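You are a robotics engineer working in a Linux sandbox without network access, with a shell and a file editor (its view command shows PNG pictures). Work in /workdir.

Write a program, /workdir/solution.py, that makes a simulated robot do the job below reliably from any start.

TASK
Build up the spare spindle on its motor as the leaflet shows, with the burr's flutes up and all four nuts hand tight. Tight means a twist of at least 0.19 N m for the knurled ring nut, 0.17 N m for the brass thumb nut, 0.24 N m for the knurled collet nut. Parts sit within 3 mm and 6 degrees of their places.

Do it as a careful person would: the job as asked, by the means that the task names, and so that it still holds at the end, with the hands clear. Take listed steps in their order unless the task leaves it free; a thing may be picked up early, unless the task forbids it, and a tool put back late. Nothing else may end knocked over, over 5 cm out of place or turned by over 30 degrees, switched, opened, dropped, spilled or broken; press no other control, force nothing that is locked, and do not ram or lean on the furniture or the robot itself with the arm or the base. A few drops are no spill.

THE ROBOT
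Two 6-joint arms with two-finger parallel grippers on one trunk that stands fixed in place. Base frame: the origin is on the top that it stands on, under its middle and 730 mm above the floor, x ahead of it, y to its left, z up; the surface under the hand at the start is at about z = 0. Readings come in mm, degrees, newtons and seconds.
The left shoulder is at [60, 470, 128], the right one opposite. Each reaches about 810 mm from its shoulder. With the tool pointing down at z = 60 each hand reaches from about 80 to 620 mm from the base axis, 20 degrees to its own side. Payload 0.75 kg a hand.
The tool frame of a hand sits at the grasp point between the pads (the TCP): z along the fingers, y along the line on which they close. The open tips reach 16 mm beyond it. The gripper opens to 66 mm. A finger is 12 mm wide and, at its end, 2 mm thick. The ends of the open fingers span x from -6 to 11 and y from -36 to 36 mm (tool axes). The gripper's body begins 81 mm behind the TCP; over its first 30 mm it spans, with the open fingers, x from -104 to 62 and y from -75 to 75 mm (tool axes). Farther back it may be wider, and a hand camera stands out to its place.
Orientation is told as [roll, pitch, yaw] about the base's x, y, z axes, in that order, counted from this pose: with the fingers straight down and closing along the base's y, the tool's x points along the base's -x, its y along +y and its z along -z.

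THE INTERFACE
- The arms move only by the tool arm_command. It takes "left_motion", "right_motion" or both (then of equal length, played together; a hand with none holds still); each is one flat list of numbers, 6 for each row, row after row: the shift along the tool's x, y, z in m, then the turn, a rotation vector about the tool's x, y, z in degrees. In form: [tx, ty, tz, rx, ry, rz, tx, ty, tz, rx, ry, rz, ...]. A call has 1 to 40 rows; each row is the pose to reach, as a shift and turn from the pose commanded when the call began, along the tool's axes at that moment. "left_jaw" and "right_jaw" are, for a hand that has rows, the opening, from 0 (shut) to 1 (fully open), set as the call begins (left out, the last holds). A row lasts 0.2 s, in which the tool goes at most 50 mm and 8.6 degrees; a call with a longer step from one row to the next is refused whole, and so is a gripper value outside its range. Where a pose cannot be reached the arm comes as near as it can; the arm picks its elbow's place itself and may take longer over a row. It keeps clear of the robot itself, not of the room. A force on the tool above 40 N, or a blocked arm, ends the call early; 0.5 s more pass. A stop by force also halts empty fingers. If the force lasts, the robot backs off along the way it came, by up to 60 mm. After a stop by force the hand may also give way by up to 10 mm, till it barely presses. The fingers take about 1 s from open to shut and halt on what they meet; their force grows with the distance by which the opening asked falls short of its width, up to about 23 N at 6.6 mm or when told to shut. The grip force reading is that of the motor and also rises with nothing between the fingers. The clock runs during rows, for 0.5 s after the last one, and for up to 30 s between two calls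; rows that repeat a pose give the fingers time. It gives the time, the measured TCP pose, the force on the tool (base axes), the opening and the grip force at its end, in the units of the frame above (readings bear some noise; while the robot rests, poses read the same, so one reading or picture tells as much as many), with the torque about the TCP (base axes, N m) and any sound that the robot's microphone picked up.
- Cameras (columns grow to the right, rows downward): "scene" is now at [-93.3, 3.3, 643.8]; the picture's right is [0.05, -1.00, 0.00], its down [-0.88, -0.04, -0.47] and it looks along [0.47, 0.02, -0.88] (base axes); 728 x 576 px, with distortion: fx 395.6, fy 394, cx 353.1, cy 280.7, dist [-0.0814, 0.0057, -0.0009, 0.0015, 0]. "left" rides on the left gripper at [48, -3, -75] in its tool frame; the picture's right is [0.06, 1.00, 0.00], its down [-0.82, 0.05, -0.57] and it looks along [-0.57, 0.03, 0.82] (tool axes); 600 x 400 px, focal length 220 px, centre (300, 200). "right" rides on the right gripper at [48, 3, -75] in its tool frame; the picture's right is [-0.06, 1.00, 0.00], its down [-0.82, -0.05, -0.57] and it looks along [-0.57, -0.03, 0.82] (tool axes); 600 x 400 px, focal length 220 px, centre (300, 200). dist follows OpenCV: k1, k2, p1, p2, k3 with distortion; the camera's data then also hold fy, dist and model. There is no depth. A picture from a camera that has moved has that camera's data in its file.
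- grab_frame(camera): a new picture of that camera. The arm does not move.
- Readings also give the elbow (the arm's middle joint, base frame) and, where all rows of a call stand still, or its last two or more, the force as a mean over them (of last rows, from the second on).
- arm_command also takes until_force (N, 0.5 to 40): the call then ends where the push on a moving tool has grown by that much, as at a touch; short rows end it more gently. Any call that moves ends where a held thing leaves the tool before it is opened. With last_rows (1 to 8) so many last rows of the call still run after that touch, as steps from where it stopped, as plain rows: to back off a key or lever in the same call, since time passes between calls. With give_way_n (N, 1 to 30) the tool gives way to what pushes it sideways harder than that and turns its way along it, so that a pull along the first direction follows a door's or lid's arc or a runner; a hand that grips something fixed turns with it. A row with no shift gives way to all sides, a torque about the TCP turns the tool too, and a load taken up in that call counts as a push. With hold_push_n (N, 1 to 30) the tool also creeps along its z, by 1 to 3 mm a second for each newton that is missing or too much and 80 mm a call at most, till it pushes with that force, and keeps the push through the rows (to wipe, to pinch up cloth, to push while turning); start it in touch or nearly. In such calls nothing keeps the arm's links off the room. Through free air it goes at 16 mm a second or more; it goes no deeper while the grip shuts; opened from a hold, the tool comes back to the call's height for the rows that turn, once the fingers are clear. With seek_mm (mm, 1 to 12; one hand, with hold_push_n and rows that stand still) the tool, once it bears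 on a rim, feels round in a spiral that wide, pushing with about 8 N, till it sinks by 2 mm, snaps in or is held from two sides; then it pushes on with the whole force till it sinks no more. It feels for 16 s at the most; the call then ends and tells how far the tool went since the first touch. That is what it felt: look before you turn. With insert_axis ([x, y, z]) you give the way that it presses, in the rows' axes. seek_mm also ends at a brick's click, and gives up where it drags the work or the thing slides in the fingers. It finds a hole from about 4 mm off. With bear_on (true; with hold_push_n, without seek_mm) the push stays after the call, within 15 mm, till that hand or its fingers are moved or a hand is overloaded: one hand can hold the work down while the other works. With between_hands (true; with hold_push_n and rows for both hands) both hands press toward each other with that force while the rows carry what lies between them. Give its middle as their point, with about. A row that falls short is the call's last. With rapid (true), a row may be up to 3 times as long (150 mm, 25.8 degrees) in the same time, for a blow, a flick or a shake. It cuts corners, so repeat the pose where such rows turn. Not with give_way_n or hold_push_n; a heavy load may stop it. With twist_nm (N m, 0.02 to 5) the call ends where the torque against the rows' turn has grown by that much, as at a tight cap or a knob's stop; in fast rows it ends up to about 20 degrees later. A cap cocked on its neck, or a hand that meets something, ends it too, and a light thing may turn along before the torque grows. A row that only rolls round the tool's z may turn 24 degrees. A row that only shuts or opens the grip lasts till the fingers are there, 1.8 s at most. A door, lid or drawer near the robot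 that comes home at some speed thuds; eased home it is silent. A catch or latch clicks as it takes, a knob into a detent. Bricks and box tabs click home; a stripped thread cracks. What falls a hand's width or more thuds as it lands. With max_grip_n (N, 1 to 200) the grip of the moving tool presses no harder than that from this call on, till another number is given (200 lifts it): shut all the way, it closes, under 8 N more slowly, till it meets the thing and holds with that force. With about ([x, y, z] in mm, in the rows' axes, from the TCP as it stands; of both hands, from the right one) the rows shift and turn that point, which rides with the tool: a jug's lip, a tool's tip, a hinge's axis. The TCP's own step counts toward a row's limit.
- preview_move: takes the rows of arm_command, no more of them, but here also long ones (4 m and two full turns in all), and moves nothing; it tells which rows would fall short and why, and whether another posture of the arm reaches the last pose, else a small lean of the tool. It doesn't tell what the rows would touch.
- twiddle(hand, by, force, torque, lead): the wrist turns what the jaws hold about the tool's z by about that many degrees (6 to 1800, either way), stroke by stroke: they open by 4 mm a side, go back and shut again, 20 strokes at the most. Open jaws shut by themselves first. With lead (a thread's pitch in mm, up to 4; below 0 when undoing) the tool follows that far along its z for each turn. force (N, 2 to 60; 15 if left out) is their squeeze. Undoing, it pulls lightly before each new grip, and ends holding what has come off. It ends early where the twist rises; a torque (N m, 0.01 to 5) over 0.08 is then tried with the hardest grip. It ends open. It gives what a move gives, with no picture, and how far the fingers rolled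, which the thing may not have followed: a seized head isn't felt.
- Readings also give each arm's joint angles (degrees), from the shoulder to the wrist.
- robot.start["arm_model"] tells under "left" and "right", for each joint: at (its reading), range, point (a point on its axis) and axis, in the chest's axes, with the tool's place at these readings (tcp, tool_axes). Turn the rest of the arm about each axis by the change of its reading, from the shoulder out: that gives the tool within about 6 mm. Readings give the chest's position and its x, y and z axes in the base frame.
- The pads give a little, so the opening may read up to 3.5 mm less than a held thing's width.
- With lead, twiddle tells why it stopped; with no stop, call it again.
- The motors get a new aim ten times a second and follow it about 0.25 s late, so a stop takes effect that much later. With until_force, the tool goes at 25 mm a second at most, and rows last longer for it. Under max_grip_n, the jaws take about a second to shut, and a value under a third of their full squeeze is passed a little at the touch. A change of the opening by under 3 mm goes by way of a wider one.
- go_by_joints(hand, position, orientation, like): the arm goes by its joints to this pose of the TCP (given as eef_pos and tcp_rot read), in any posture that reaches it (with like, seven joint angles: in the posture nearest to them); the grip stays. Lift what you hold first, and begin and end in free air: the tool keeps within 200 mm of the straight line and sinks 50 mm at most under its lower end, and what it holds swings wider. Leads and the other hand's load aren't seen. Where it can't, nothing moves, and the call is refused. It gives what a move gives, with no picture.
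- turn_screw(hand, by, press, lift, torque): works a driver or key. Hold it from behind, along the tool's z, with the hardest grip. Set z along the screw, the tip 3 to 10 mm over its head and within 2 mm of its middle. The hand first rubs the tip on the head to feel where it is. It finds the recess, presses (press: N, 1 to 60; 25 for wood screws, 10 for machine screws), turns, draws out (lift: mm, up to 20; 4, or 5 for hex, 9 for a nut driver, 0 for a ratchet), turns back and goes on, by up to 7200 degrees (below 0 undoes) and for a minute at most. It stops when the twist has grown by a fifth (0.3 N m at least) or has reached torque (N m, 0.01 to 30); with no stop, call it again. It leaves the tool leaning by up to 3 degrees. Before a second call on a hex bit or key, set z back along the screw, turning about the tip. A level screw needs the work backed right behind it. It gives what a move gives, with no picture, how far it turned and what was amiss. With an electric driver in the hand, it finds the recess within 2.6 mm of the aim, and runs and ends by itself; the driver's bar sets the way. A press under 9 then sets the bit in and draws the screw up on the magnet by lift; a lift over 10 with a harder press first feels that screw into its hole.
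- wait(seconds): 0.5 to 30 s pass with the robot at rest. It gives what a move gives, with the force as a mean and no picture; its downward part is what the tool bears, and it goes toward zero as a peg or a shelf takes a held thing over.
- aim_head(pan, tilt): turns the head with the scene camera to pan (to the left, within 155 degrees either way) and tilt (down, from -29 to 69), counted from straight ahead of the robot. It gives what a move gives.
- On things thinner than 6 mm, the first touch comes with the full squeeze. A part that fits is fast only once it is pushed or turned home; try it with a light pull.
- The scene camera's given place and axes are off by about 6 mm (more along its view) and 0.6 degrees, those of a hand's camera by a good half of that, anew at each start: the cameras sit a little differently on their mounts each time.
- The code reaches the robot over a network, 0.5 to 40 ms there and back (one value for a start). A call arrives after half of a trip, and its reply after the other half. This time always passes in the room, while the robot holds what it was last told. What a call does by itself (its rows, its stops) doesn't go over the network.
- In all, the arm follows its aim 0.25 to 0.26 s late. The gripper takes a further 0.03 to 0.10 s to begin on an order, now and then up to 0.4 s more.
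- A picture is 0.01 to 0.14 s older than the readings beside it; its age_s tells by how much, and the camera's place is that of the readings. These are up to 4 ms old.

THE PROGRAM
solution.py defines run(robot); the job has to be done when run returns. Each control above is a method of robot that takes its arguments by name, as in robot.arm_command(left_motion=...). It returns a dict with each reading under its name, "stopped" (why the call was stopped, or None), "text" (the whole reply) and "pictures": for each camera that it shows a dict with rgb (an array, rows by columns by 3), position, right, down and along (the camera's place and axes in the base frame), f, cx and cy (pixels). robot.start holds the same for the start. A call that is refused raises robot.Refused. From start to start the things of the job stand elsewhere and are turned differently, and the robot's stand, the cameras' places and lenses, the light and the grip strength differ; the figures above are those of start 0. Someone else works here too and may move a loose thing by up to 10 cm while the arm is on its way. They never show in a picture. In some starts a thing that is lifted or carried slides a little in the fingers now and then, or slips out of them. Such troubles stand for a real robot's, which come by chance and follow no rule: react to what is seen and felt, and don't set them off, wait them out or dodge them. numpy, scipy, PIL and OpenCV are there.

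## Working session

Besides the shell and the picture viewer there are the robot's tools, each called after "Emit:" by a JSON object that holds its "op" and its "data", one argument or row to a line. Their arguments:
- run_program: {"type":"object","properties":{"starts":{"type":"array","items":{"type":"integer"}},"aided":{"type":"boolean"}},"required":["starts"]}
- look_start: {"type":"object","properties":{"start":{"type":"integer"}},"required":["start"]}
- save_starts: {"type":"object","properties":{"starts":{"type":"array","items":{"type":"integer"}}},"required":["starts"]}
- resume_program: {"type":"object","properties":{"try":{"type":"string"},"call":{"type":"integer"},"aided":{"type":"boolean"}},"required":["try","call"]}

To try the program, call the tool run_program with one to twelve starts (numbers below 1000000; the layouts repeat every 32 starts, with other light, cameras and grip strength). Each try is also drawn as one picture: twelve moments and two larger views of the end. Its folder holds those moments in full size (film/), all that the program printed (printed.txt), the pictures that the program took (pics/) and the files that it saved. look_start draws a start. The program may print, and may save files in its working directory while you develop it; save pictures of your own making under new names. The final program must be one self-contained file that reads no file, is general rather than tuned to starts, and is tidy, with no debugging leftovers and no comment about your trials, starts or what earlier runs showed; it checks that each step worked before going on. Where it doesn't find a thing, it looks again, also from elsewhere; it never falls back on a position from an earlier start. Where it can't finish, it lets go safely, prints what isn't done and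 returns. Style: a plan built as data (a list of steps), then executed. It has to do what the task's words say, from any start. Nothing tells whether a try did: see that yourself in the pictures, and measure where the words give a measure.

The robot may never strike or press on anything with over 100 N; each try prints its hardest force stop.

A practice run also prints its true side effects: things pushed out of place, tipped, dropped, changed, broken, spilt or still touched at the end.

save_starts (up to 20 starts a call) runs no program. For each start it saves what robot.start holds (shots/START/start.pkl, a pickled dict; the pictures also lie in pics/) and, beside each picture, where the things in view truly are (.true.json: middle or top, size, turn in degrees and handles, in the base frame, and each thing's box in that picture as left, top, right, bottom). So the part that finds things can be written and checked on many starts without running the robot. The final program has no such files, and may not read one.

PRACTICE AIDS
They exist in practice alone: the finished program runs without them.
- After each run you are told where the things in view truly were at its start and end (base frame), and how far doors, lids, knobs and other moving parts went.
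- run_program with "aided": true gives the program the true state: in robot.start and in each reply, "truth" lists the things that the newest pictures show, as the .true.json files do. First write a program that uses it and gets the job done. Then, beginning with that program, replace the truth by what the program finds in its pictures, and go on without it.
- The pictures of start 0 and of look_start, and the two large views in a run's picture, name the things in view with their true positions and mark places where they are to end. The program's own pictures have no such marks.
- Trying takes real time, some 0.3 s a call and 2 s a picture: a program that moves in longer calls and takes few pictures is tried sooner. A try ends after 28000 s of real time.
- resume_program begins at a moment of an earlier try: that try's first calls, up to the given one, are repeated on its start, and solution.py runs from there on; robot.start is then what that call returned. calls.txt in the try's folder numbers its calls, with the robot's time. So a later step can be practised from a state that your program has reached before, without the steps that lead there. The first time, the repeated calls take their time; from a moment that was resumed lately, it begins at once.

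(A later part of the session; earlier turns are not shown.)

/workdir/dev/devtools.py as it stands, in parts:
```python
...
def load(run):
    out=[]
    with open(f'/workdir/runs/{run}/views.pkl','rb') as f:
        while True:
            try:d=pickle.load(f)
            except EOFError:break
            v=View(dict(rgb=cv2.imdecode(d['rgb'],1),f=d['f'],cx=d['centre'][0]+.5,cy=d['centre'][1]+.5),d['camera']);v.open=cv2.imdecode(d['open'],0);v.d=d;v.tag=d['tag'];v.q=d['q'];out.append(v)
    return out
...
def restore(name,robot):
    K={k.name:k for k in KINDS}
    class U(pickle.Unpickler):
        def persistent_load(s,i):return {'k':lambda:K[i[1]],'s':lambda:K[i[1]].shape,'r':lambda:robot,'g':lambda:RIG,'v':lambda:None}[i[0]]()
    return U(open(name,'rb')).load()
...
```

```bash
cd /workdir/dev; cat f_plan.py g_find.py h_grip.py
```

```text
from e_parts import *

# ---------------------------------------------------------------- moving among things


class Trouble(Exception):
    """A move or a step did not come out as it should."""


def facing(azimuth, lean, at=(0, 0, 0)):
    """A tool pose whose camera looks along the azimuth, its fingers leaning that way from straight down."""
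    return pose(rz(azimuth) @ ry(-lean) @ DOWN, at)


BALLS = np.r_[[30] * 4, 38, [32] * 5, 42, 45]


def arm_room(arm, q, obstacles):
    """The room round the upper arm and the forearm, which are covered with balls."""
    waist, lift, bend = (q + arm.errors[JOINTS])[:3]
    ahead = level(waist)
    upper, offset, fore = (ahead * math.sin(a) + UP * math.cos(a) for a in np.radians([lift, lift + 90, lift + bend]))
    balls = np.r_[np.outer((0.4, 0.6, 0.8, 1), UPPER_ARM * upper),
                  UPPER_ARM * upper + ELBOW_OFFSET * offset + np.outer(np.arange(8) / 7, FOREARM * fore)]
    return (obstacles.distance(carry(arm.root, balls)) - BALLS).min()


def clearance(arm, q, obstacles, within=30.0):
    """The room round an arm in a posture, with what it holds."""
    T = arm.tool_at(q)
    rooms = [obstacles.room(cloud, T, within) for cloud in hand_clouds(2 * round(arm.gap / 2))]
    if arm.load:
        rooms.append(obstacles.room(arm.load.shape.cloud, T @ arm.load.T, within))
    return min(*rooms, arm_room(arm, q, obstacles) + 15)


def postures(stations, spacing=36.0):
    """Postures from station to station, about `spacing` mm of the hand's way apart."""
    path = []
    for a, b in itertools.pairwise(stations):
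        A, B = (link_poses(np.eye(4), q)[-1] for q in (a, b))
        way = max(norm(A[:3, 3] - B[:3, 3]), 5.0 * np.abs(b - a).max(), 5.0 * norm(between(A, B)[3:]))
        count = max(1, math.ceil(way / spacing))
        path += [a + (b - a) * (k + 1) / count for k in range(count)]
    return path


def raised(arm, q, height):
    """The posture with the tool lifted to a height, drawn in and tipped forward as far as that needs."""
    T = arm.tool_at(q)
    if T[2, 3] >= height:
        return q
    inward = -level(heading(T[:3, 3] - arm.root[:3, 3]))
    for back, tip in sorted(itertools.product((0, 30, 70, 120, 180), (0, 15, 30, 50)), key=lambda v: v[0] + 3 * v[1]):
        R = turn(np.cross(UP, inward) * tip) @ T[:3, :3]
        up = arm.joints(pose(R, np.r_[T[:2, 3], height] + back * inward), 1)
        if joint_room(up) > 0 and np.abs(up - q).max() < 110:
            return up
    return q


def route(arm, goal, bodies, margin=22.0):
    """A path of postures to the goal that keeps off the bodies."""
    start, obstacles = arm.q, Obstacles(bodies)
    ends = [(arm.tool_at(q)[:3, 3], clearance(arm, q, obstacles, margin)) for q in (start, goal)]
    ways = [[start, goal]]
    for height in (130, 190, 250, 310, 370, 430):
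        up, down = raised(arm, start, height), raised(arm, goal, height)
        ways += [[start, up, goal], [start, down, goal], [start, up, down, goal]]
        rest = raised(arm, np.array([(start[0] + goal[0]) / 2, -20, 110, 0, 90, (start[5] + goal[5]) / 2]), height)
        ways.append([start, up, rest, down, goal])
    unique = {np.round(np.unique(way, axis=0), 1).tobytes(): way for way in ways}
    paths = [postures([q for k, q in enumerate(way) if k == 0 or q is not way[k - 1]]) for way in unique.values()]
    best, least = None, np.inf
    for path in sorted(paths, key=len):
        lack = 0.0
        for a, b in itertools.pairwise([start] + path):
            for q in ((a + b) / 2, b):
                at = arm.tool_at(q)[:3, 3]
                need = min([margin] + [room - 1.0 + 0.25 * norm(at - end) for end, room in ends])
                lack = max(lack, (need - clearance(arm, q, obstacles, margin)) / max(need, 1.0))
            if lack >= least:
                break
        if lack < least:
            best, least = path, lack
        if least <= 0:
            break
    if least > 0.6:
        raise Trouble(f"no free way for the {arm.hand} arm")
    a, b = ([start] + best)[-2:]
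    return best[:-1] + [a + (b - a) * share for share in (0.6, 0.9, 1.0)]


def viewpoint(arm, target, bodies, azimuth, lean, distance, margin=30.0):
    """A posture, near the wish, from which the hand's camera has the target in plain view."""
    ray, obstacles = np.array([-0.33, 0.0, 0.944]), Obstacles(bodies)
    options = itertools.product((0, 20, -20, 40, -40, 70, -70, 100, -100), (0, 12, -12, 25, 40, 55), (0, 35, 80, 130))
    for swerve, tip, back in sorted(options, key=lambda v: abs(v[0]) + 1.5 * abs(v[1]) + 0.6 * v[2]):
        T = facing(azimuth + swerve, lean + tip, target) @ pose(p=-arm.lens[:3, 3] - ray * (distance + back))
        q = arm.joints(T, 1)
        if joint_room(q) > 3 and clearance(arm, q, obstacles, margin) >= margin - 0.01:
            eye = carry(T, arm.lens[:3, 3])
            if not any(body.hides(np.array([target + 22 * unit(eye - target)]), eye)[0] for body in bodies):
                return arm.joints(T)
    return None
from f_plan import *

# ---------------------------------------------------------------- finding things


def head_view(robot):
    picture = robot.grab_frame(camera="scene")["pictures"]["scene"]
    return View(picture, camera_of(picture))


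def find_motor(view):
    """The motor's pose in the base frame, from a head picture placed in that frame; None if it isn't seen."""
    r, g, b = np.moveaxis(view.soft, 2, 0)
    blue = cv2.morphologyEx(((b > 1.35 * r + 4) & (b > 1.12 * g)).astype(np.uint8), cv2.MORPH_CLOSE, np.ones((9, 9)))
    _, _, stats, middles = cv2.connectedComponentsWithStats(blue)
    best = None
    for k in 1 + np.argsort(-stats[1:, cv2.CC_STAT_AREA])[:3]:
        body = Body(RIG, shift(*view.on_level(middles[k], 20)[:2]) @ shift(25))
        for size, swing_ in ((60, 12), (12, 3), (4, 1)):
            steps = np.array([(x, y, 0, 0, 0, a) for x in np.linspace(-size, size, 21)
                              for y in np.linspace(-size, size, 21) for a in np.linspace(-swing_, swing_, 9)])
            body.T = nudged(body.T, steps[edge_scores(body, [view], steps, spacing=6)[0].argmax()])
        found = fit(body, [view], spread_of(8, 8, 8, 0.7, 0.7, 2), reaches=(5, 4, 3, 2, 1.5))
        if best is None or found.share * found.count > best.share * best.count:
            best = found
    return best.T if best and best.share > 0.3 else None


def downhill(xy, radius):
    """The way down if there is a step in the ground within the radius, else None."""
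    ways = np.array([level(a)[:2] for a in range(0, 360, 15)])
    heights = ground(xy + ways * radius)
    return heading((heights.mean() - heights) @ ways) if np.ptp(heights) else None


def tipped(azimuth, tilt):
    return turn(level(azimuth + 90) * tilt)


def stances(kind, xy):
    """The ways a part may rest here, each as (rotation, whether it rests flat)."""
    slope = downhill(xy, kind.shape.radius + 5)
    ends = (0,) if kind.either_way or kind in (SHIELD, BURR) else (0, 180)
    spins = [rz(a) for a in ((0,) if kind.round else range(0, 180, 10))]
    found = [(ry(end) @ spin, True) for end in ends for spin in spins]
    azimuths = np.arange(0, 180 if kind.either_way else 360, 15)
    if kind is HOUSING:
        found += [(tipped(a, 90) @ rz(a + roll), False) for a in azimuths for roll in (-17, 0, 17)]
    elif kind is not SHIELD:
        found += [(tipped(a, 90), kind not in (COLLET, THUMB_NUT, BURR)) for a in azimuths]
    if slope is not None:
        tilts = {SHIELD: (8,), HOUSING: (15,)}.get(kind, (15, 30, 48, 68))
        found += [(tipped(slope + swerve, tilt) @ ry(end) @ spin, False) for tilt in tilts for end in ends
                  for spin in spins for swerve in ((0, -30, 30) if kind.round else (0,))]
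    return found


def resting_spread(part, flat, shift_=4.0, turn_=10.0):
    """How far a part may be from where it is thought to rest; one that rests flat keeps its height and tilt."""
    spread = spread_of(shift_, shift_, 0.25, 0.4, 0.4, turn_) if flat else spread_of(*[shift_] * 3, *[turn_] * 3)
    return spread_about(spread, inv(part.T) @ pose(p=part.middle))


def evidence(part, views, covers, steps=np.zeros((1, 6))):
    """How much the pictures speak for a part, at each of some nudges."""
    scores, count = edge_scores(part, views, steps, covers, 3.0)
    return scores - 0.2 * count


def locate(kind, views, xy, radius, covers, tries=3):
    """The likeliest pose of a part of this kind near xy."""
    span = np.arange(-radius, radius + 0.1, max(1.5, radius / 8))
    grid = np.array([(x, y, z) for x in span for y in span for z in (0, -4, 4)])
    rough = []
    for R, flat in stances(kind, xy):
        part = Part(kind, rested(kind.shape, R, xy))
        ways = grid[::3] if flat else grid
        if flat:
            ways = np.c_[ways[:, :2], ground(xy + ways[:, :2]) - carry(part.T, kind.shape.skin(4)[0])[:, 2].min()]
        scores = evidence(part, views, covers, np.c_[ways @ R, np.zeros_like(ways)])
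        rough.append((scores.max(), shift(*ways[scores.argmax()]) @ part.T, flat))
    if kind is BURR and norm(np.subtract(xy, BURR_HOLE)) < radius + 15:
        rough.append((np.inf, shift(*BURR_HOLE, MAT), False))
    rough.sort(key=lambda entry: -entry[0])
    best = None
    for _, T, flat in rough[:tries] + [entry for entry in rough[tries:] if entry[2]][:1]:
        part = Part(kind, T)
        found = fit(part, views, resting_spread(part, flat), covers, (3, 3, 2, 2, 1.5))
        part.T, part.share, part.flat = found.T, found.share, flat
        part.score = evidence(part, views, covers)[0] * (1.08 if flat else 1.0)
        if best is None or part.score > best.score:
            best = part
    return best
from g_find import *

# ---------------------------------------------------------------- choosing a grip

BACK_OFF = 50.0           # from where the open hand looks at what it is about to take
FLIP = pose(ry(180))


def pinch(spin, lean, height, reach):
    """The tool's pose in a part's frame; the fingertips reach so far past the part's axis."""
    return facing(spin, lean, (0, 0, height)) @ shift(-min(2.0, abs(lean) / 10), 0, reach - TIP)


def opening_for(kind):
    return min(JAW, kind.width + 14)


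def strain(arm, T):
    """How awkward a tool pose is for an arm; infinite out of its reach."""
    q = arm.rough_joints(T)
    room = joint_room(q)
    if room < 3:
        return np.inf
    return (max(0, 42 - q[2]) / 7 + max(0, q[2] - 140) / 8 + max(0, 35 - q[4]) / 8 + max(0, 12 - room) / 8
            + abs(q[3]) / 45 + abs(q[5]) / 200)


def hand_room(arm, T, gaps, obstacles):
    """The room round the fingertips, and that round the rest of the hand and the arm."""
    tips, rest = (obstacles.room(cloud, T, 10) for cloud in hand_clouds(*gaps))
    return tips, min(rest, arm_room(arm, arm.rough_joints(T), obstacles) - 5)


@dataclass
class Goal:
    """Where a part is to go: its pose there, and from how far above it comes straight down."""
    T: np.ndarray
    rise: float
    any_heading: bool = True
    cost: float = 0.0


@dataclass
class Grip:
    """A way to take a part and to bring it to a goal."""
    arm: Arm
    take: np.ndarray          # the tool's pose as it takes the part
    hold: np.ndarray          # the part's pose in the tool's frame
    put: np.ndarray           # the part's pose at the goal
    cost: float


def ways_to_put(arm, kind, hold, goal):
    """Poses of a held part that meet a goal, the easiest for the arm first, each with its cost."""
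    turns = range(0, 360, 10) if kind.round and goal.any_heading else (0,) if kind.round else (0, 180)
    if kind.round and goal.T[2, 2] < 0.7:
        poses = [goal.T @ pose(rz(a)) for a in range(0, 360, 5)]
        poses = [T for T in poses if abs((T @ inv(hold))[2, 1]) < 0.045]
    else:
        poses = [goal.T @ pose(rz(a)) for a in turns]
    found = []
    for T in poses:
        tool = T @ inv(hold)
        found.append((max(strain(arm, tool), 0.6 * strain(arm, shift(z=goal.rise + 6) @ tool)), T))
    return sorted((entry for entry in found if entry[0] < np.inf), key=lambda entry: entry[0])


def best_put(arm, kind, hold, goal, obstacles):
    """The best pose at the goal for a part that is held so, and its cost; None if there is no room."""
    best, gaps = None, (kind.width, opening_for(kind))
    for cost, T in ways_to_put(arm, kind, hold, goal):
        if best and cost > best[0]:
            break
        tips, rest = hand_room(arm, T @ inv(hold), gaps, obstacles)
        if tips > 0.8 and rest > 3:
            cost += goal.cost + max(0, 2.5 - tips) + max(0, 10 - rest) / 2
            if best is None or cost < best[0]:
                best = cost, T
    return best


def pinches(part, arms, leans):
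    """All pinches of a part that an arm can reach, as (cost, arm, the part's pose, spin, lean, height)."""
    kind, found = part.kind, []
    for T in [part.T] + [part.T @ shift(z=kind.shape.high[2]) @ FLIP] * kind.either_way:
        up = T[2, :3]
        first = heading(up) if norm(up[:2]) > 0.05 else 0 if not kind.round else -heading(T[:3, 0])
        for spin, lean in itertools.product(first + np.arange(0, 360, 15), leans):
            R = T[:3, :3] @ facing(spin, lean)[:3, :3]
            if R[2, 2] > -0.35 or abs(R[2, 1]) > 0.45:
                continue
            for arm, (rank, height) in itertools.product(arms, enumerate(kind.heights)):
                tool = T @ pinch(spin, lean, height, 4)
                if (cost := strain(arm, tool)) < np.inf:
                    cost = (max(cost, strain(arm, tool @ shift(z=-BACK_OFF)) - 1) + leans[lean] + 0.4 * rank
                            + 8 * abs(R[2, 1]) + 3.4 * (1 + R[2, 2]))
                    found.append((cost, arm, T, spin, lean, height))
    return sorted((entry for entry in found if entry[0] < np.inf), key=lambda entry: entry[0])


def choose_grip(part, goals, arms, bodies, leans, reaches=(6, 4.5, 3, 1.5, 0, -1.5, -3)):
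    """The best way to bring a part to one of the goals in one go, or None."""
    kind, best, puts = part.kind, None, {}
    gaps, obstacles, itself = (kind.width, opening_for(kind)), Obstacles(bodies), Obstacles([part])
    for cost, arm, T, spin, lean, height in pinches(part, arms, leans):
        if best and cost + 0.5 > best.cost:
            break
        for reach in reaches:
            hold = inv(pinch(spin, lean, height, reach))
            take = T @ inv(hold)
            key = arm.hand, lean, height, reach, round(spin) * (not kind.round)
            if puts.get(key, True) is None:
                continue
            if min(itself.room(cloud, take, 3) for cloud in hand_clouds(kind.width + 6)) < 2.0:
                continue
            tips, rest = hand_room(arm, take, gaps, obstacles)
            if rest < 1.5 and reach == reaches[0] and hand_room(arm, take @ shift(z=-9), gaps, obstacles)[1] < 3:
                break
            if tips < 1.0 or rest < 3 or min(hand_room(arm, take @ shift(z=-BACK_OFF), (JAW,), obstacles)) < 5:
                continue
            if key not in puts:
                plain = inv(pinch(spin * (not kind.round), lean, height, reach))
                options = [put for goal in goals if (put := best_put(arm, kind, plain, goal, obstacles))]
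                puts[key] = min(options, key=lambda put: put[0]) if options else None
            if puts[key]:
                total = cost + puts[key][0] + (reaches[0] - reach) / 4 + max(0, 1.8 - tips) + max(0, 10 - rest) / 2
                if best is None or total < best.cost:
                    best = Grip(arm, take, hold, puts[key][1] @ pose(rz(-spin * kind.round)), total)
                if tips > 1.8:
                    break
    return best
```

```bash
cd /workdir/dev; cat i_bench.py j_work.py devtools.py ../solution.py plantest.py; ls ../runs; ls ../runs/011_start1
```

```text
from h_grip import *

# ---------------------------------------------------------------- the bench

RESTS = {"left": np.array([-12.0, -35.0, 112.0, 0.0, 100.0, 0.0]), "right": np.array([12.0, -35.0, 112.0, 0.0, 100.0, 0.0])}

# Views that cover the bench: (point looked at, azimuth, lean, distance).
SURVEY = {
    "left": (((0, 130, MAT), -65, -5, 330), ((-130, 200, 0), -100, -10, 260), ((40, 350, 0), -25, -10, 270),
             ((180, 220, 0), -35, 0, 250), ((150, 20, MAT), -75, 10, 250)),
    "right": (((0, -130, MAT), 65, -5, 330), ((-130, -190, 0), 100, -10, 250), ((10, -340, 0), 30, -10, 250),
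              ((120, -230, MAT), 60, -10, 240), ((130, -60, MAT), 75, 10, 250))}


class Bench:
    """The robot, and what it knows of the things before it. Poses are told in the motor's frame."""

    def __init__(self, robot):
        self.robot = robot
        self.rig, self.parts, self.views = Body(RIG, np.eye(4)), [], []
        self.stand = self.find_stand()
        self.fixtures = fixtures(self.stand)
        self.arms = {hand: Arm(robot, hand, self.stand) for hand in HANDS}

    def find_stand(self):
        for pan, tilt in ((3, 55), (3, 65), (20, 50), (-15, 50)):
            self.robot.aim_head(pan=pan, tilt=tilt)
            motor = find_motor(head_view(self.robot))
            if motor is not None:
                return inv(pose(rz(heading(motor[:3, 0])), (*motor[:2, 3], 0)))
        raise Trouble("the motor is not in sight")

    def bodies(self, *but):
        return [self.rig] + self.fixtures + [part for part in self.parts if part not in but]

    def go(self, arm, goal, jaw=None):
        for other in self.arms.values():
            if other is not arm and np.abs(other.q - RESTS[other.hand]).max() > 8:
                other.follow(route(other, RESTS[other.hand], self.bodies()))
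        path = route(arm, goal, self.bodies(), 22 if len(arm.sights) > 1 else 50)
        stopped = arm.follow(path + path[-1:] * 2, jaw)
        if stopped:
            raise Trouble(stopped)

    def look(self, arm):
        view = arm.snap()
        held = [Body(arm.load.shape, arm.tool @ arm.load.T)] if arm.load else []
        arm.sight(view, self.rig, held + self.parts)
        return view

    def survey(self, hand):
        arm = self.arms[hand]
        for target, azimuth, lean, distance in SURVEY[hand]:
            goal = viewpoint(arm, np.array(target, float), self.bodies(), azimuth, lean, distance, 30 if arm.sights else 70)
            if goal is not None:
                self.go(arm, goal)
                self.views.append(self.look(arm))
from i_bench import *

# ---------------------------------------------------------------- handling parts


class Moved(Trouble):
    """A part is not where it was last seen."""


@dataclass
class Step:
    """One step of the leaflet. Heights are those of the part's foot."""
    kind: Kind
    at: tuple
    entry: float              # where it first meets the work
    seat: float               # where it rests
    loose: float = 0.0        # below this it slides home when it is let go


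class Fitter(Bench):

    def measure_held(self, arm, view):
        """Fits what the hand holds in its picture; it may have pivoted or slid between the pads."""
        load, tool = arm.load, view.camera @ inv(arm.mount)
        at_pads = shift(0, 0, TIP - 4)
        slides = np.array([(x, 0, z) for x in np.arange(-3, 3.1, 1.0) for z in np.arange(-8, 8.1, 1.0)])
        covers, options = self.bodies()[:1], []
        for pivot in range(-24, 25, 4):
            held = Part(load.kind, tool @ at_pads @ pose(ry(pivot)) @ inv(at_pads) @ load.T)
            steps = slides @ (inv(tool) @ held.T)[:3, :3]
            scores = evidence(held, [view], covers, np.c_[steps, 0 * steps])
            scores = scores - np.abs(scores.max()) * (0.02 * norm(slides, axis=1) + 0.005 * abs(pivot))
            options.append((scores.max(), held.T @ shift(*steps[scores.argmax()])))
        start = max(options, key=lambda option: option[0])[1]
        body = Body(load.shape, tool @ load.T)
        slid = np.abs(between(at_pads, inv(tool) @ start @ inv(load.T) @ at_pads))
        spread = spread_of(0.5 + slid[0] / 2, 0.3, 0.7 + slid[2], 0.8, 2 + slid[4], 1.0)
        found = fit(body, [view], spread_about(spread, inv(load.T) @ at_pads), covers, (3, 3, 2, 1.5, 1.5), start, 2)
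        log('   held', between(at_pads, inv(tool) @ found.T @ inv(load.T) @ at_pads), round(found.share, 2), 'foot', found.T[:3, 3], round(angle(found.T[:3, 2], UP), 1), true(self, load.kind, found.T[:3, 3]))  # dev
        keep(view, 'hand', bodies=[(load.kind.name, found.T)])  # dev
        load.T = inv(tool) @ found.T
        return found.T

    def take(self, part, grip):
        arm, kind = grip.arm, part.kind
        self.go(arm, arm.joints(grip.take @ shift(z=-BACK_OFF)), JAW)
        view = self.look(arm)
        found = fit(part, [view], resting_spread(part, part.flat, 2, 3), self.bodies()[:1], (5, 4, 3, 2, 1.5), spacing=2)
        log('  close', arm.hand, round(view.share, 2), between(part.T, found.T), round(found.share, 2), true(self, kind, part.middle))  # dev
        keep(view, 'close', bodies=[(kind.name, found.T)])  # dev
        if found.share < 0.3:
            raise Moved(f"the {kind.name} is not where it was")
        change, part.T = found.T @ inv(part.T), found.T
        take = change @ grip.take
        arm.glide(take @ shift(z=-9), jaw=opening_for(kind))
        arm.glide(take, 4)
        arm.settle(take, 0.9, 2)
        log('  at', between(take, arm.tool))  # dev
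        arm.set_jaw(0, 2)
        log('  shut', arm.gap)  # dev
        if abs(arm.gap + 1.3 - kind.width) > 3:
            raise Moved(f"the {kind.name} is not between the fingers")
        hold = inv(arm.tool) @ take @ grip.hold
        hold[1, 3] = grip.hold[1, 3]
        self.parts.remove(part)
        arm.load = Part(kind, hold)
        arm.glide(shift(z=45) @ arm.tool, 9)

    def lower(self, step, grip):
        """Leads the held part down to its seat, as far as it goes; tells where it is."""
        arm = grip.arm

        def tool_for(z):
            return shift(z=z - grip.put[2, 3]) @ grip.put @ inv(arm.load.T)

        self.go(arm, arm.joints(tool_for(step.entry + 16)))
        self.measure_held(arm, self.look(arm))
        arm.glide(tool_for(step.entry + 4), 5)
        arm.settle(tool_for(step.entry + 3), 0.6, 3)
        before = np.inf
        for _ in range(8):
            stopped = arm.glide(tool_for(step.seat - 4), 4, free=False, until_force=5)
            log('   down', bool(stopped), (arm.tool @ arm.load.T)[:3, 3], arm.reply[arm.hand + '_wrist_force'], 'aim', arm.aim[:3, 3] - arm.read_pose[:3, 3], arm.sag)  # dev
            T = self.measure_held(arm, self.look(arm))
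            if T[2, 3] < step.seat + 1.5 or T[2, 3] < step.loose and (T[2, 3] > before - 2 or angle(T[:3, 2], UP) > 4):
                break
            if T[2, 3] > before - 1:
                arm.glide(tool_for(T[2, 3] + 3), 3, free=False)
            before = T[2, 3]
        return T

    def let_go(self, arm, T):
        part = Part(arm.load.kind, T)
        arm.set_jaw(opening_for(part.kind), 2)
        arm.load = None
        self.parts.append(part)
        return part
import sys,pickle,time,json
from j_work import *
import a_geom,j_work,i_bench
np.set_printoptions(suppress=True,linewidth=200,precision=2)
LOG=open('log.txt','a');T0=time.time()
def log(*a): print(f'[{time.time()-T0:5.0f}]',*a,file=LOG,flush=True)
N=[0]
def keep(view,tag,**k):
    N[0]+=1;d=dict(rgb=cv2.imencode('.png',view.rgb)[1],open=cv2.imencode('.png',view.open)[1],f=view.f,centre=view.centre,camera=view.camera,q=getattr(view,'q',None),tag=tag,**k)
    with open('views.pkl','ab') as f: pickle.dump(d,f)
def load(run):
    out=[]
    with open(f'/workdir/runs/{run}/views.pkl','rb') as f:
        while True:
            try:d=pickle.load(f)
            except EOFError:break
            v=View(dict(rgb=cv2.imdecode(d['rgb'],1),f=d['f'],cx=d['centre'][0]+.5,cy=d['centre'][1]+.5),d['camera']);v.open=cv2.imdecode(d['open'],0);v.d=d;v.tag=d['tag'];v.q=d['q'];out.append(v)
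    return out
def draw(view,bodies,at=None,half=60,k=3,rot=True,spacing=2.):
    im=cv2.resize(view.rgb,None,fx=k,fy=k,interpolation=cv2.INTER_CUBIC)
    for b in bodies:
        for u in view.project(carry(b.T,view.trace(b,(),spacing)[0])): cv2.circle(im,tuple(np.clip((u+.5)*k-.5,-9,9999).round().astype(int).tolist()),0 if k<4 else 1,(255,0,0) if k<4 else (0,255,255),-1)
    if at is not None:
        u=np.clip(view.project(np.array(at,float)),half,view.size-half).astype(int);im=im[(u[1]-half)*k:(u[1]+half)*k,(u[0]-half)*k:(u[0]+half)*k]
    return np.ascontiguousarray(im[::-1,::-1] if rot else im)
sys.path.insert(0,'/workdir');from mont import mont
class Rec:
    """Logs every call of the robot to calls.jsonl and keeps the newest truth."""
    def __init__(s,robot):
        s.robot=robot;s.start=robot.start;s.Refused=robot.Refused;s.f=open('calls.jsonl','a');s.truth={};s.n=0;s.take(robot.start)
    def take(s,r):
        T=r.get('truth') or []
        for t in T:
            for k in [k for k,u in s.truth.items() if u['name']==t['name'] and (norm(np.subtract(u['centre'],t['centre']))<4 or not any(w in t['name'] for w in('dowel','bearing','thumb')))]: del s.truth[k]
        for t in T: s.truth[t['name'],tuple(t['centre'])]=t
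        if T: s.last=T
    def __getattr__(s,name):
        def call(**k):
            r=getattr(s.robot,name)(**k);s.n+=1;s.take(r)
            extra=[l for l in r.get('text','').split('\n') if not l.startswith(('left_','right_','left joints','right joints','time:','chest','head pan'))]
            d={a:b for a,b in r.items() if a not in('text','pictures','truth')};d.update(call=name,n=s.n,args={a:(b if not a.endswith('motion') else np.round(b,5).tolist()) for a,b in k.items()},extra=extra)
            s.f.write(json.dumps(d,default=lambda x:np.asarray(x).tolist())+'\n');s.f.flush()
            if name not in('grab_frame','aim_head') and (r.get('stopped') or extra): 'as much as was asked' in str(r.get('stopped')) and name=='arm_command' or log('  #',s.n,name,(' | '.join(extra) or r['stopped'])[:400])
            return r
        return call

import builtins
builtins.log=log;builtins.keep=keep
class P(pickle.Pickler):
    def persistent_id(s,o):
        if isinstance(o,Kind):return('k',o.name)
        if isinstance(o,Rec):return('r',0)
        if isinstance(o,View):return('v',0)
        if o is RIG:return('g',0)
        if isinstance(o,Shape):
            for k in KINDS:
                if o is k.shape:return('s',k.name)
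def save(o,name):
    with open(name,'wb') as f:P(f).dump(o)
def restore(name,robot):
    K={k.name:k for k in KINDS}
    class U(pickle.Unpickler):
        def persistent_load(s,i):return {'k':lambda:K[i[1]],'s':lambda:K[i[1]].shape,'r':lambda:robot,'g':lambda:RIG,'v':lambda:None}[i[0]]()
    return U(open(name,'rb')).load()
def true(b,kind,near):
    L=[t for t in b.robot.last if t['name']==kind.name]
    if not L:return 'unseen'
    t=min(L,key=lambda t:norm(t['centre']-b.m-near));return f"TRUE {np.array(t['centre'])-b.m} tilt {t['tilt']} yaw {t['yaw']}"
builtins.true=true
def seed(b):
    b.m=np.array([t for t in b.robot.truth.values() if t['name']=='spindle motor'][0]['centre'])*(1,1,0)
    pickle.dump((b.robot.truth,b.m,b.stand),open('truth.pkl','wb'))
    for t in b.robot.truth.values():
        for k in KINDS:
            if k.name==t['name']:
                p=np.array(t['centre'])-b.m;vs=sorted([v for v in b.views if v.shows(p[None]+(0,0,10),[b.rig])[0]],key=lambda v:norm(v.eye-p))[:3]
                part=locate(k,vs,p[:2],3,[b.rig]) if vs else Part(k,rested(k.shape,np.eye(3),p[:2]))
                if t['tilt']<3 and part.tilt>170: part.T=part.T@shift(z=k.shape.high[2])@FLIP
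                b.parts.append(part)
import sys;sys.path.insert(0,'/workdir/dev')
from devtools import *
STEPS=[Step(DOWEL,(28,28),94.1,82,88),Step(DOWEL,(-28,-28),94.1,82,88),Step(SHIELD,(0,0),216.5,94.1,106),Step(BEARING,(0,0),216.5,116,166),Step(SPACER,(0,0),216.5,128,166),Step(BEARING,(0,0),216.5,144,166),Step(RING_NUT,(0,0),216.5,156,168)]
def run(robot):
    robot=Rec(robot);b=Fitter(robot);b.fixtures.pop(1)
    b.fixtures.append(Body(Shape(Solid(0,130,1,(100,275),(310,-290)),Solid(130,275,1,(90,275),(330,-290))),np.eye(4)))
    for h in HANDS: b.arms[h].follow(route(b.arms[h],RESTS[h],b.bodies()))
    keep(head_view(robot),'scene')
    for h in HANDS: b.survey(h)
    for v in b.views: keep(v,'survey')
    seed(b)
    for step in STEPS:
      kind=step.kind;log('==',kind.name,'call',robot.n);save(b,f'state{robot.n}.pkl')
      for attempt in range(3):
        part=[p for p in b.parts if p.kind is kind and not p.fitted][0]
        g=choose_grip(part,[Goal(shift(*step.at,step.seat+1),step.entry-step.seat)],b.arms.values(),b.bodies(part),{l:(abs(l-20)/30)**2 for l in range(0,61,10)} if kind is not RING_NUT else {0:0,10:3,20:3,30:3})
        if not g:log('no grip');return
        try:b.take(part,g);break
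        except Moved as e:
            log('moved',e);robot.grab_frame(camera='scene');t=min([t for t in robot.last if t['name']==kind.name],key=lambda t:norm(t['centre']-b.m-part.middle));p=np.array(t['centre'])-b.m
            b.parts.remove(part);q=viewpoint(g.arm,p,b.bodies(),heading(p-g.arm.root[:3,3]),10,200);b.go(g.arm,q,JAW);b.parts.insert(0,locate(kind,[b.look(g.arm)],p[:2],3,[b.rig]))
      arm=g.arm;T=b.lower(step,g)
      if kind is RING_NUT:break
      part=b.let_go(arm,T);part.fitted=True;part.T=shift(*step.at,step.seat)
      arm.glide(arm.tool@shift(z=-45),10,rests=2,free=False);v=b.look(arm);keep(v,'after',bodies=[(kind.name,part.T)]);log('  after',true(b,kind,part.middle),arm.reply['time'])
    log('end call',robot.n);b.g=g;save(b,f'state{robot.n}.pkl')
import os,sys;sys.path.insert(0,'/workdir/dev');os.chdir('/tmp')
from devtools import *
from h_grip import *
from truth import things
def fake(s):
    L,m=things(s);stand=shift(-m[0],-m[1]);arms=[]
    for h in HANDS:
        a=Arm.__new__(Arm);a.hand=h;a.root=stand@pose(p=SHOULDERS[h]);a.errors=np.zeros(len(DOUBT));a.drift=np.eye(4);a.gap=66;a.lens=LENSES[h];arms.append(a)
    P=[]
    for t in L:
        k=[k for k in KINDS if k.name==t['name']]
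        if not k:continue
        k=k[0];xy=t['p'][:2]
        if t['tilt']<3 or t['tilt']>177:R=rz(t['yaw']+90)@ry(t['tilt'])
        elif t['tilt']<80:R=tipped(downhill(xy,k.shape.radius+5) or 0,t['tilt'])@rz(t['yaw']+90)
        else:R=tipped(t['yaw']+90,90)@rz(t['yaw']+90)
        P.append(Part(k,rested(k.shape,R,xy) if k is not BURR else shift(*BURR_HOLE,MAT)))
    return stand,arms,P
STEPS=[(DOWEL,(28,28,82),12),(DOWEL,(-28,-28,82),12),(SHIELD,(0,0,94.1),123),(BEARING,(0,0,116),101),(SPACER,(0,0,128),89),(BEARING,(0,0,144),73),(RING_NUT,(0,0,164),53),(HOUSING,(0,0,104),113),(THUMB_NUT,(0,49,188),3),(THUMB_NUT,(0,-49,188),3),(DUST_RING,(0,0,180),37),(COLLET,(0,0,197),20),(BURR,(0,0,200),25),(COLLET_NUT,(0,0,212),52)]
if __name__=='__main__':
  for s in map(int,sys.argv[1:]):
    stand,arms,P=fake(s);print('layout',s,stand[0,3])
    for k,at,rise in STEPS:
        C=[p for p in P if p.kind is k and not p.fitted]
        if not C:print('  missing',k.name);continue
        p=C[0];t=time.time();bodies=[Body(RIG,np.eye(4))]+fixtures(stand)[:1]+fixtures(stand)[2:]+[o for o in P if o is not p]
        g=choose_grip(p,[Goal(shift(*at),rise)],arms,bodies,{l:(abs(l-20)/30)**2 for l in range(-40,71,10)})
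        if g:
            put=g.put@inv(g.hold);z=g.hold[:3,2]
            print(f'  {k.name:20}',p.middle[:2].round(),round(p.tilt),g.arm.hand,'cost',round(g.cost,1),'lean',round(np.degrees(np.arctan2(-z[0],-z[2]))),'hold',g.hold[:3,3].round(1),'q',g.arm.joints(g.take).round(),g.arm.joints(put).round(),round(time.time()-t,1))
        else:print(f'  {k.name:20}',p.middle[:2].round(),round(p.tilt),'NONE',round(time.time()-t,1))
        p.T=shift(*at);p.fitted=True
002_start1
004_start18
005_start18
005_start50
006_start13
006_start20
006_start23
006_start9
007_start8
008_start32
008_start34
008_start36
008_start41
009_start34
009_start40
009_start42
010_start0
010_start27
010_start8
011_start0
011_start1
011_start27
011_start8
calls.jsonl
calls.txt
film
film.png
log.txt
pics
printed.txt
solution.py
state101.pkl
state123.pkl
state147.pkl
state171.pkl
state26.pkl
state44.pkl
state64.pkl
state83.pkl
truth.pkl
views.pkl
```

View /workdir/start0/pics/000_scene.png

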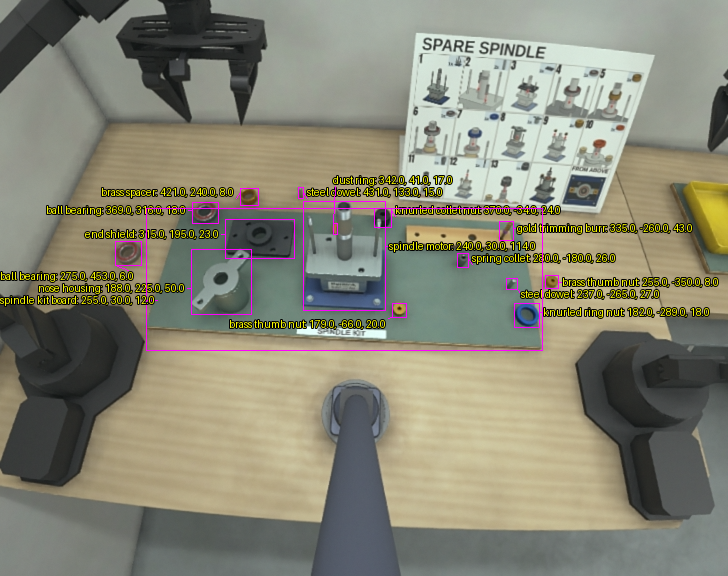

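```bash
cd /workdir; tail -5 runs/011_start1/calls.txt | cut -c1-250; tail -12 runs/011_start1/log.txt | cut -c1-260; cat runs/011_start1/printed.txt | head; cd dev; export OPENBLAS_NUM_THREADS=1; cat > /tmp/t.py <<'E'
import sys,os;sys.path.insert(0,'/workdir/dev');os.chdir('/tmp')
from devtools import *
b=restore('/workdir/runs/011_start1/state171.pkl',None)
a=b.g.arm;print(a.hand,a.q,a.tool,a.load.T,a.sag,a.errors[JOINTS],b.stand[:3,3],b.m)
for p in b.parts:print(p.kind.name,p.middle,round(p.tilt),p.fitted)
E
python /tmp/t.py
```

```text
167 281.6 s arm_command
168 282.9 s arm_command
169 282.9 s grab_frame
170 284.4 s arm_command
171 284.5 s grab_frame
[  402]    down True [ -0.37  -1.82 173.38] [3.1, 12.0, 2.4] aim [ 3.96 -3.27 -0.15] [-0.43  2.   -2.   -0.17  2.   -0.31]
[  404]    held [ 0.13 -0.03 -0.13  0.12  0.27  0.02] 0.79 foot [ -0.18  -1.8  174.18] 3.9 TRUE [  0.  -1. 180.] tilt 5 yaw 28.0
[  406]   # 165 arm_command stopped in row 2 (right hand): the force on the tool changed by as much as was asked; the commanded pose now lies on the row's line, as far along as the tool got
[  406]    down True [ -0.11  -2.27 179.2 ] [0.8, 5.0, 1.7] aim [ 3.96 -2.87 -5.25] [-0.43  2.   -2.   -0.17  2.   -0.31]
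[  408]    held [ 0.02  0.02 -0.13  0.08 -0.3   0.01] 0.79 foot [  0.04  -2.06 179.41] 3.3 TRUE [  0.  -2. 186.] tilt 4 yaw 28.0
[  413]   # 168 arm_command stopped in row 2 (right hand): the force on the tool changed by as much as was asked; the commanded pose now lies on the row's line, as far along as the tool got
[  413]    down True [ -2.37  -0.22 176.72] [-2.0, -7.9, -2.6] aim [ 6.45 -2.97 -1.67] [-0.43  2.   -2.   -0.17  2.   -0.31]
[  414]    held [-0.01 -0.01 -0.14  0.11  0.21  0.01] 0.7 foot [ -2.13  -0.07 176.59] 2.9 TRUE [ -2.   0. 183.] tilt 4 yaw 28.0
[  417]   # 170 arm_command stopped in row 4 (right hand): the force on the tool changed by as much as was asked; the commanded pose now lies on the row's line, as far along as the tool got
[  417]    down True [ -1.22  -0.07 164.01] [0.3, -0.2, 0.4] aim [ 4.12 -3.68  3.48] [-0.43  2.   -2.   -0.17  2.   -0.31]
[  419]    held [ 0.27 -0.03  0.09  0.18 -0.26  0.03] 0.76 foot [ -0.98  -0.23 164.34] 4.6 TRUE [ -1.   0. 171.] tilt 5 yaw 27.0
[  419] end call 171
right [ 75.79  49.66  20.15  -0.58 118.97  -4.13] [[ -0.17  -0.98  -0.04  -0.64]
 [ -0.97   0.18  -0.15   1.49]
 [  0.15   0.02  -0.99 181.77]
 [  0.     0.     0.     1.  ]] [[-0.24 -0.97  0.07 -0.9 ]
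 [-0.97  0.24  0.01 -0.23]
 [-0.03 -0.07 -1.   17.49]
 [ 0.    0.    0.    1.  ]] [-0.43  2.   -2.   -0.17  2.   -0.31] [-0.33 -0.01  0.47  1.17 -0.44 -0.12] [-181.52  -25.46    0.  ] [190.  30.   0.]
nose housing [ -4.91 150.79  49.99] 0 False
dust ring [  48.03 -245.82   16.95] 0 False
spring collet [ -84.66 -317.52   25.49] 0 False
gold trimming burr [  95.18 -290.03   41.74] 1 False
brass thumb nut [  40.23 -361.25    7.52] 0 False
brass thumb nut [  93.04 -331.06   19.52] 0 False
knurled collet nut [ -83.03 -205.7    24.11] 0 False
steel dowel [28. 28. 97.] 0 True
steel dowel [-28. -28.  97.] 0 True
end shield [  0.    0.  105.1] 0 True
ball bearing [  0.   0. 122.] 0 True
brass spacer [  0.   0. 136.] 0 True
ball bearing [  0.   0. 150.] 0 True
```

View /workdir/runs/011_start1/film.png

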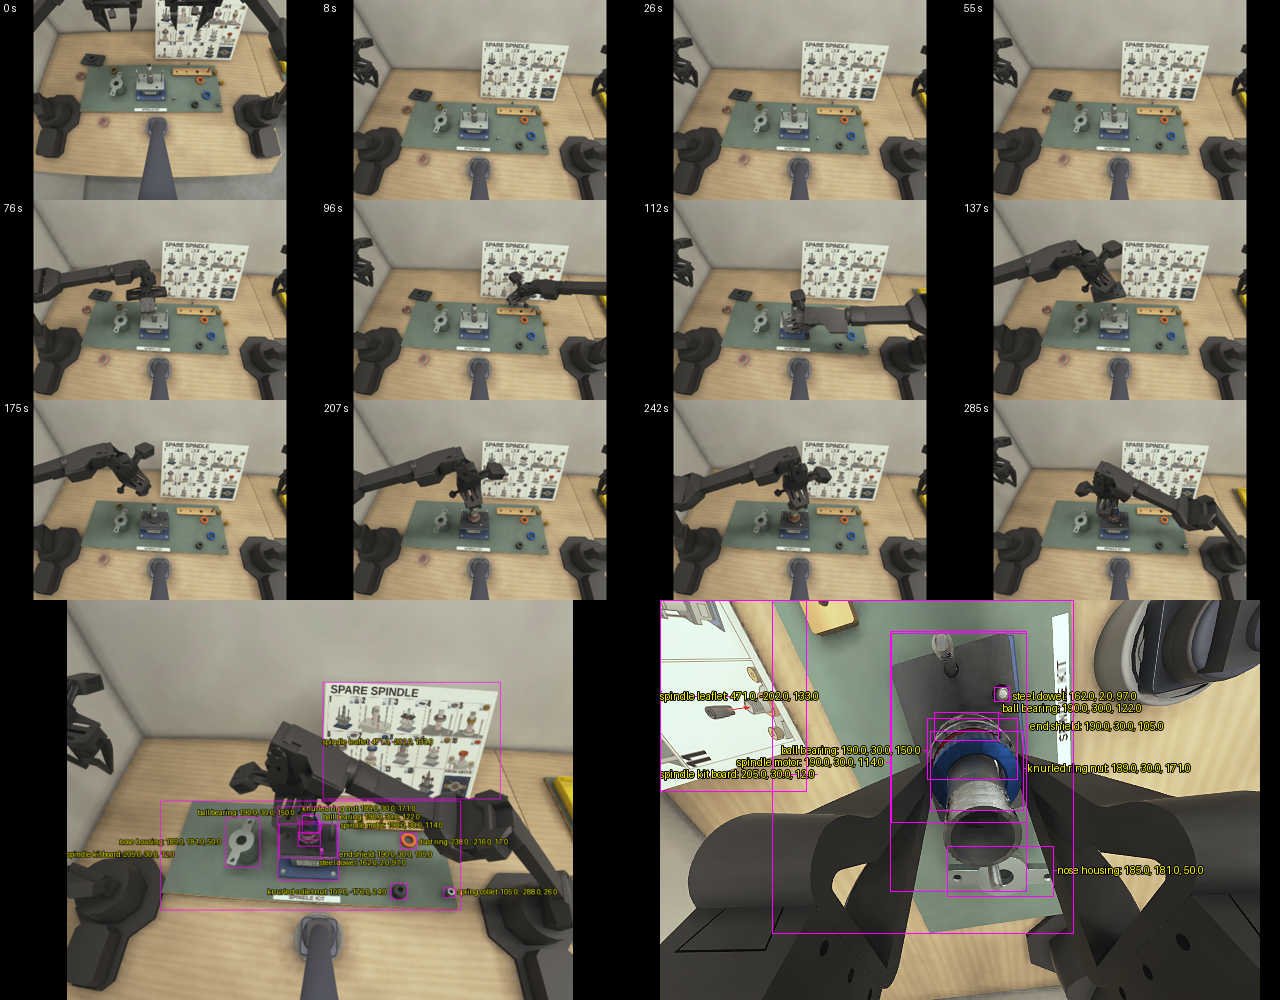

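```bash
cd /workdir; export OPENBLAS_NUM_THREADS=1; cat > /tmp/t.py <<'E'
import sys,os;sys.path.insert(0,'/workdir/dev');os.chdir('/tmp')
from devtools import *
s=pickle.load(open('/workdir/shots/0/start.pkl','rb'))
print(s['arm_model']['left'].keys() if isinstance(s['arm_model']['left'],dict) else type(s['arm_model']['left']))
for j in s['arm_model']['left']['joints']:print(j['range'],j['at'],j['axis'])
import glob,re
for f in sorted(glob.glob('/workdir/runs/011_start*/state*.pkl'),key=lambda f:(f.split('/')[3],int(re.findall(r'state(\d+)',f)[0]))):
    b=restore(f,None);print(f[14:],*[a.sag for a in b.arms.values()])
E
python /tmp/t.py; grep -h "out of reach" runs/011_*/log.txt | head -3 | cut -c1-420
```

```text
dict_keys(['at', 'range', 'point', 'axis', 'slides', 'tcp', 'tool_axes'])
[  687]   # 273 arm_command right hand out of reach, approached as far as the arm can: row 1 (row 1: the arm is stretched; short by 6.0 mm and 1.0 degrees) | stops so far: 1, the hardest at 40 N
[  690]   # 275 arm_command right hand out of reach, approached as far as the arm can: row 1 (row 1: the arm is stretched; short by 34.0 mm and 1.0 degrees) | stops so far: 1, the hardest at 40 N
[  700]   # 278 arm_command right hand out of reach, approached as far as the arm can: row 1 (row 1: the arm is stretched; short by 9.0 mm and 3.0 degrees) | stops so far: 1, the hardest at 40 N | stopped in row 2 (right hand): the force on the tool changed by as much as was asked; the commanded pose now lies on the row's line, as far along as the tool gotTraceback (most recent call last):
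  File "/tmp/t.py", line 5, in <module>
    for j in s['arm_model']['left']['joints']:print(j['range'],j['at'],j['axis'])
             ~~~~~~~~~~~~~~~~~~~~~~^^^^^^^^^^
KeyError: 'joints'
```

```bash
cd /workdir; export OPENBLAS_NUM_THREADS=1; sed -i "s/^for j in s.*/print(s['arm_model']['left']['range'])/" /tmp/t.py; python /tmp/t.py
```

```text
dict_keys(['at', 'range', 'point', 'axis', 'slides', 'tcp', 'tool_axes'])
[[-175.0, 175.0], [-104.0, 70.0], [0.0, 0.0], [2.0, 178.0], [-175.0, 175.0], [-105.0, 126.0], [-175.0, 175.0]]
011_start0/state26.pkl [-0.79  0.4  -0.27  0.66  0.16 -0.68] [-0.06 -0.79  0.13  0.59 -0.32 -0.23]
011_start0/state65.pkl [ 0.02 -0.39  0.35 -0.52 -0.25  0.15] [-0.25 -0.01  0.04  0.29  0.2  -0.15]
011_start0/state104.pkl [-0.78  0.38 -0.17  0.28 -0.41 -0.65] [-0.02 -1.1  -0.29  0.43 -0.14 -0.  ]
011_start0/state143.pkl [-0.22  0.38 -0.55  1.34 -0.43 -0.69] [ 0.78 -0.3  -1.09 -0.37  0.66  0.8 ]
011_start0/state175.pkl [-0.21  0.78 -1.67  1.24  1.7  -1.83] [ 0.78 -0.3  -1.09 -0.37  0.66  0.8 ]
011_start0/state198.pkl [-0.44  1.39 -2.    0.97  2.   -1.44] [ 0.78 -0.3  -1.09 -0.37  0.66  0.8 ]
011_start0/state237.pkl [-0.35 -0.05 -0.4   1.04  1.11 -1.18] [ 0.78 -0.3  -1.09 -0.37  0.66  0.8 ]
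011_start0/state281.pkl [-1.15 -0.29 -1.2   1.84  1.91 -1.98] [-0.05 -1.39  0.54 -0.02 -0.41 -0.06]
011_start1/state26.pkl [-0.81  0.58 -0.49  0.71  0.39 -0.63] [ 0.12 -0.11 -0.28 -0.07 -0.07 -0.07]
011_start1/state44.pkl [ 0.04 -0.35  0.16 -0.11 -0.11 -0.04] [ 0.92  0.57 -0.5  -0.7   0.18  0.73]
011_start1/state64.pkl [-0.6   0.43 -0.11  0.54 -0.06 -0.4 ] [-0.17 -0.6  -0.22  0.15 -0.17 -0.13]
011_start1/state83.pkl [ 0.08 -0.3  -0.48 -0.33 -0.14  0.31] [ 0.63  0.14 -0.28 -0.56 -0.09  0.67]
011_start1/state101.pkl [ 0.21 -0.27 -0.06 -0.45 -0.31  0.35] [ 0.63  0.14 -0.28 -0.56 -0.09  0.67]
011_start1/state123.pkl [ 0.19 -0.45  0.16 -0.37 -0.33  0.07] [ 0.63  0.14 -0.28 -0.56 -0.09  0.67]
011_start1/state147.pkl [-0.05 -1.1   1.16 -0.3  -0.96  0.18] [ 0.63  0.14 -0.28 -0.56 -0.09  0.67]
011_start1/state171.pkl [-0.85 -0.3   1.38  0.48 -1.14 -0.62] [-0.43  2.   -2.   -0.17  2.   -0.31]
011_start27/state26.pkl [-1.    0.54 -0.47  0.74  0.33 -0.92] [-0.06 -0.26 -0.05  0.   -0.26 -0.11]
011_start27/state44.pkl [ 0.03 -0.28  0.05 -0.02  0.06 -0.07] [ 0.74  0.39 -0.2  -0.73  0.03  0.69]
011_start27/state86.pkl [-0.77 -1.08  0.2   0.78  0.05 -0.87] [-0.01 -0.45  0.09 -0.08 -0.18  0.18]
011_start27/state126.pkl [-2.   -2.    1.96  2.   -1.76 -0.72] [ 0.79 -1.25  0.89 -0.88  0.62  0.98]
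011_start27/state164.pkl [ 0.08 -0.53 -0.34 -0.54  0.13  0.77] [ 0.79 -1.25  0.89 -0.88  0.62  0.98]
011_start27/state191.pkl [ 0.97  0.14  1.03 -0.51 -1.22  1.12] [ 0.79 -1.25  0.89 -0.88  0.62  0.98]
011_start27/state231.pkl [ 0.25 -0.19  0.   -0.12 -0.16  0.45] [ 0.79 -1.25  0.89 -0.88  0.62  0.98]
011_start27/state261.pkl [-0.13  0.21  0.53 -0.12 -0.9   0.22] [ 0.02  0.76 -0.4  -0.91  0.99  2.  ]
011_start8/state26.pkl [-0.81  0.34 -0.4   0.64  0.21 -0.79] [ 0.05 -0.38  0.03 -0.23 -0.38 -0.1 ]
011_start8/state45.pkl [ 0.02 -0.5   0.31 -0.11 -0.1  -0.03] [ 0.85  0.42 -0.17 -0.84  0.06  0.7 ]
011_start8/state86.pkl [-0.78  0.3  -0.06  0.51 -0.01 -0.83] [-0.11 -0.19 -0.03  0.04 -0.12  0.14]
011_start8/state120.pkl [ 0.13 -0.47  0.01 -0.16 -0.55  0.01] [-0.37 -0.99  0.77 -0.27 -0.92 -0.25]
011_start8/state143.pkl [ 0.35 -0.38  0.22 -0.53 -0.5  -0.08] [-0.05 -1.69  2.   -0.26 -1.46  0.14]
011_start8/state160.pkl [ 0.06 -0.71  1.14 -0.19 -1.21 -0.42] [-0.05 -1.69  2.   -0.26 -1.46  0.14]
011_start8/state197.pkl [ 0.44 -1.18  0.98 -0.57 -0.74 -0.7 ] [-0.05 -1.69  2.   -0.26 -1.46  0.14]
```

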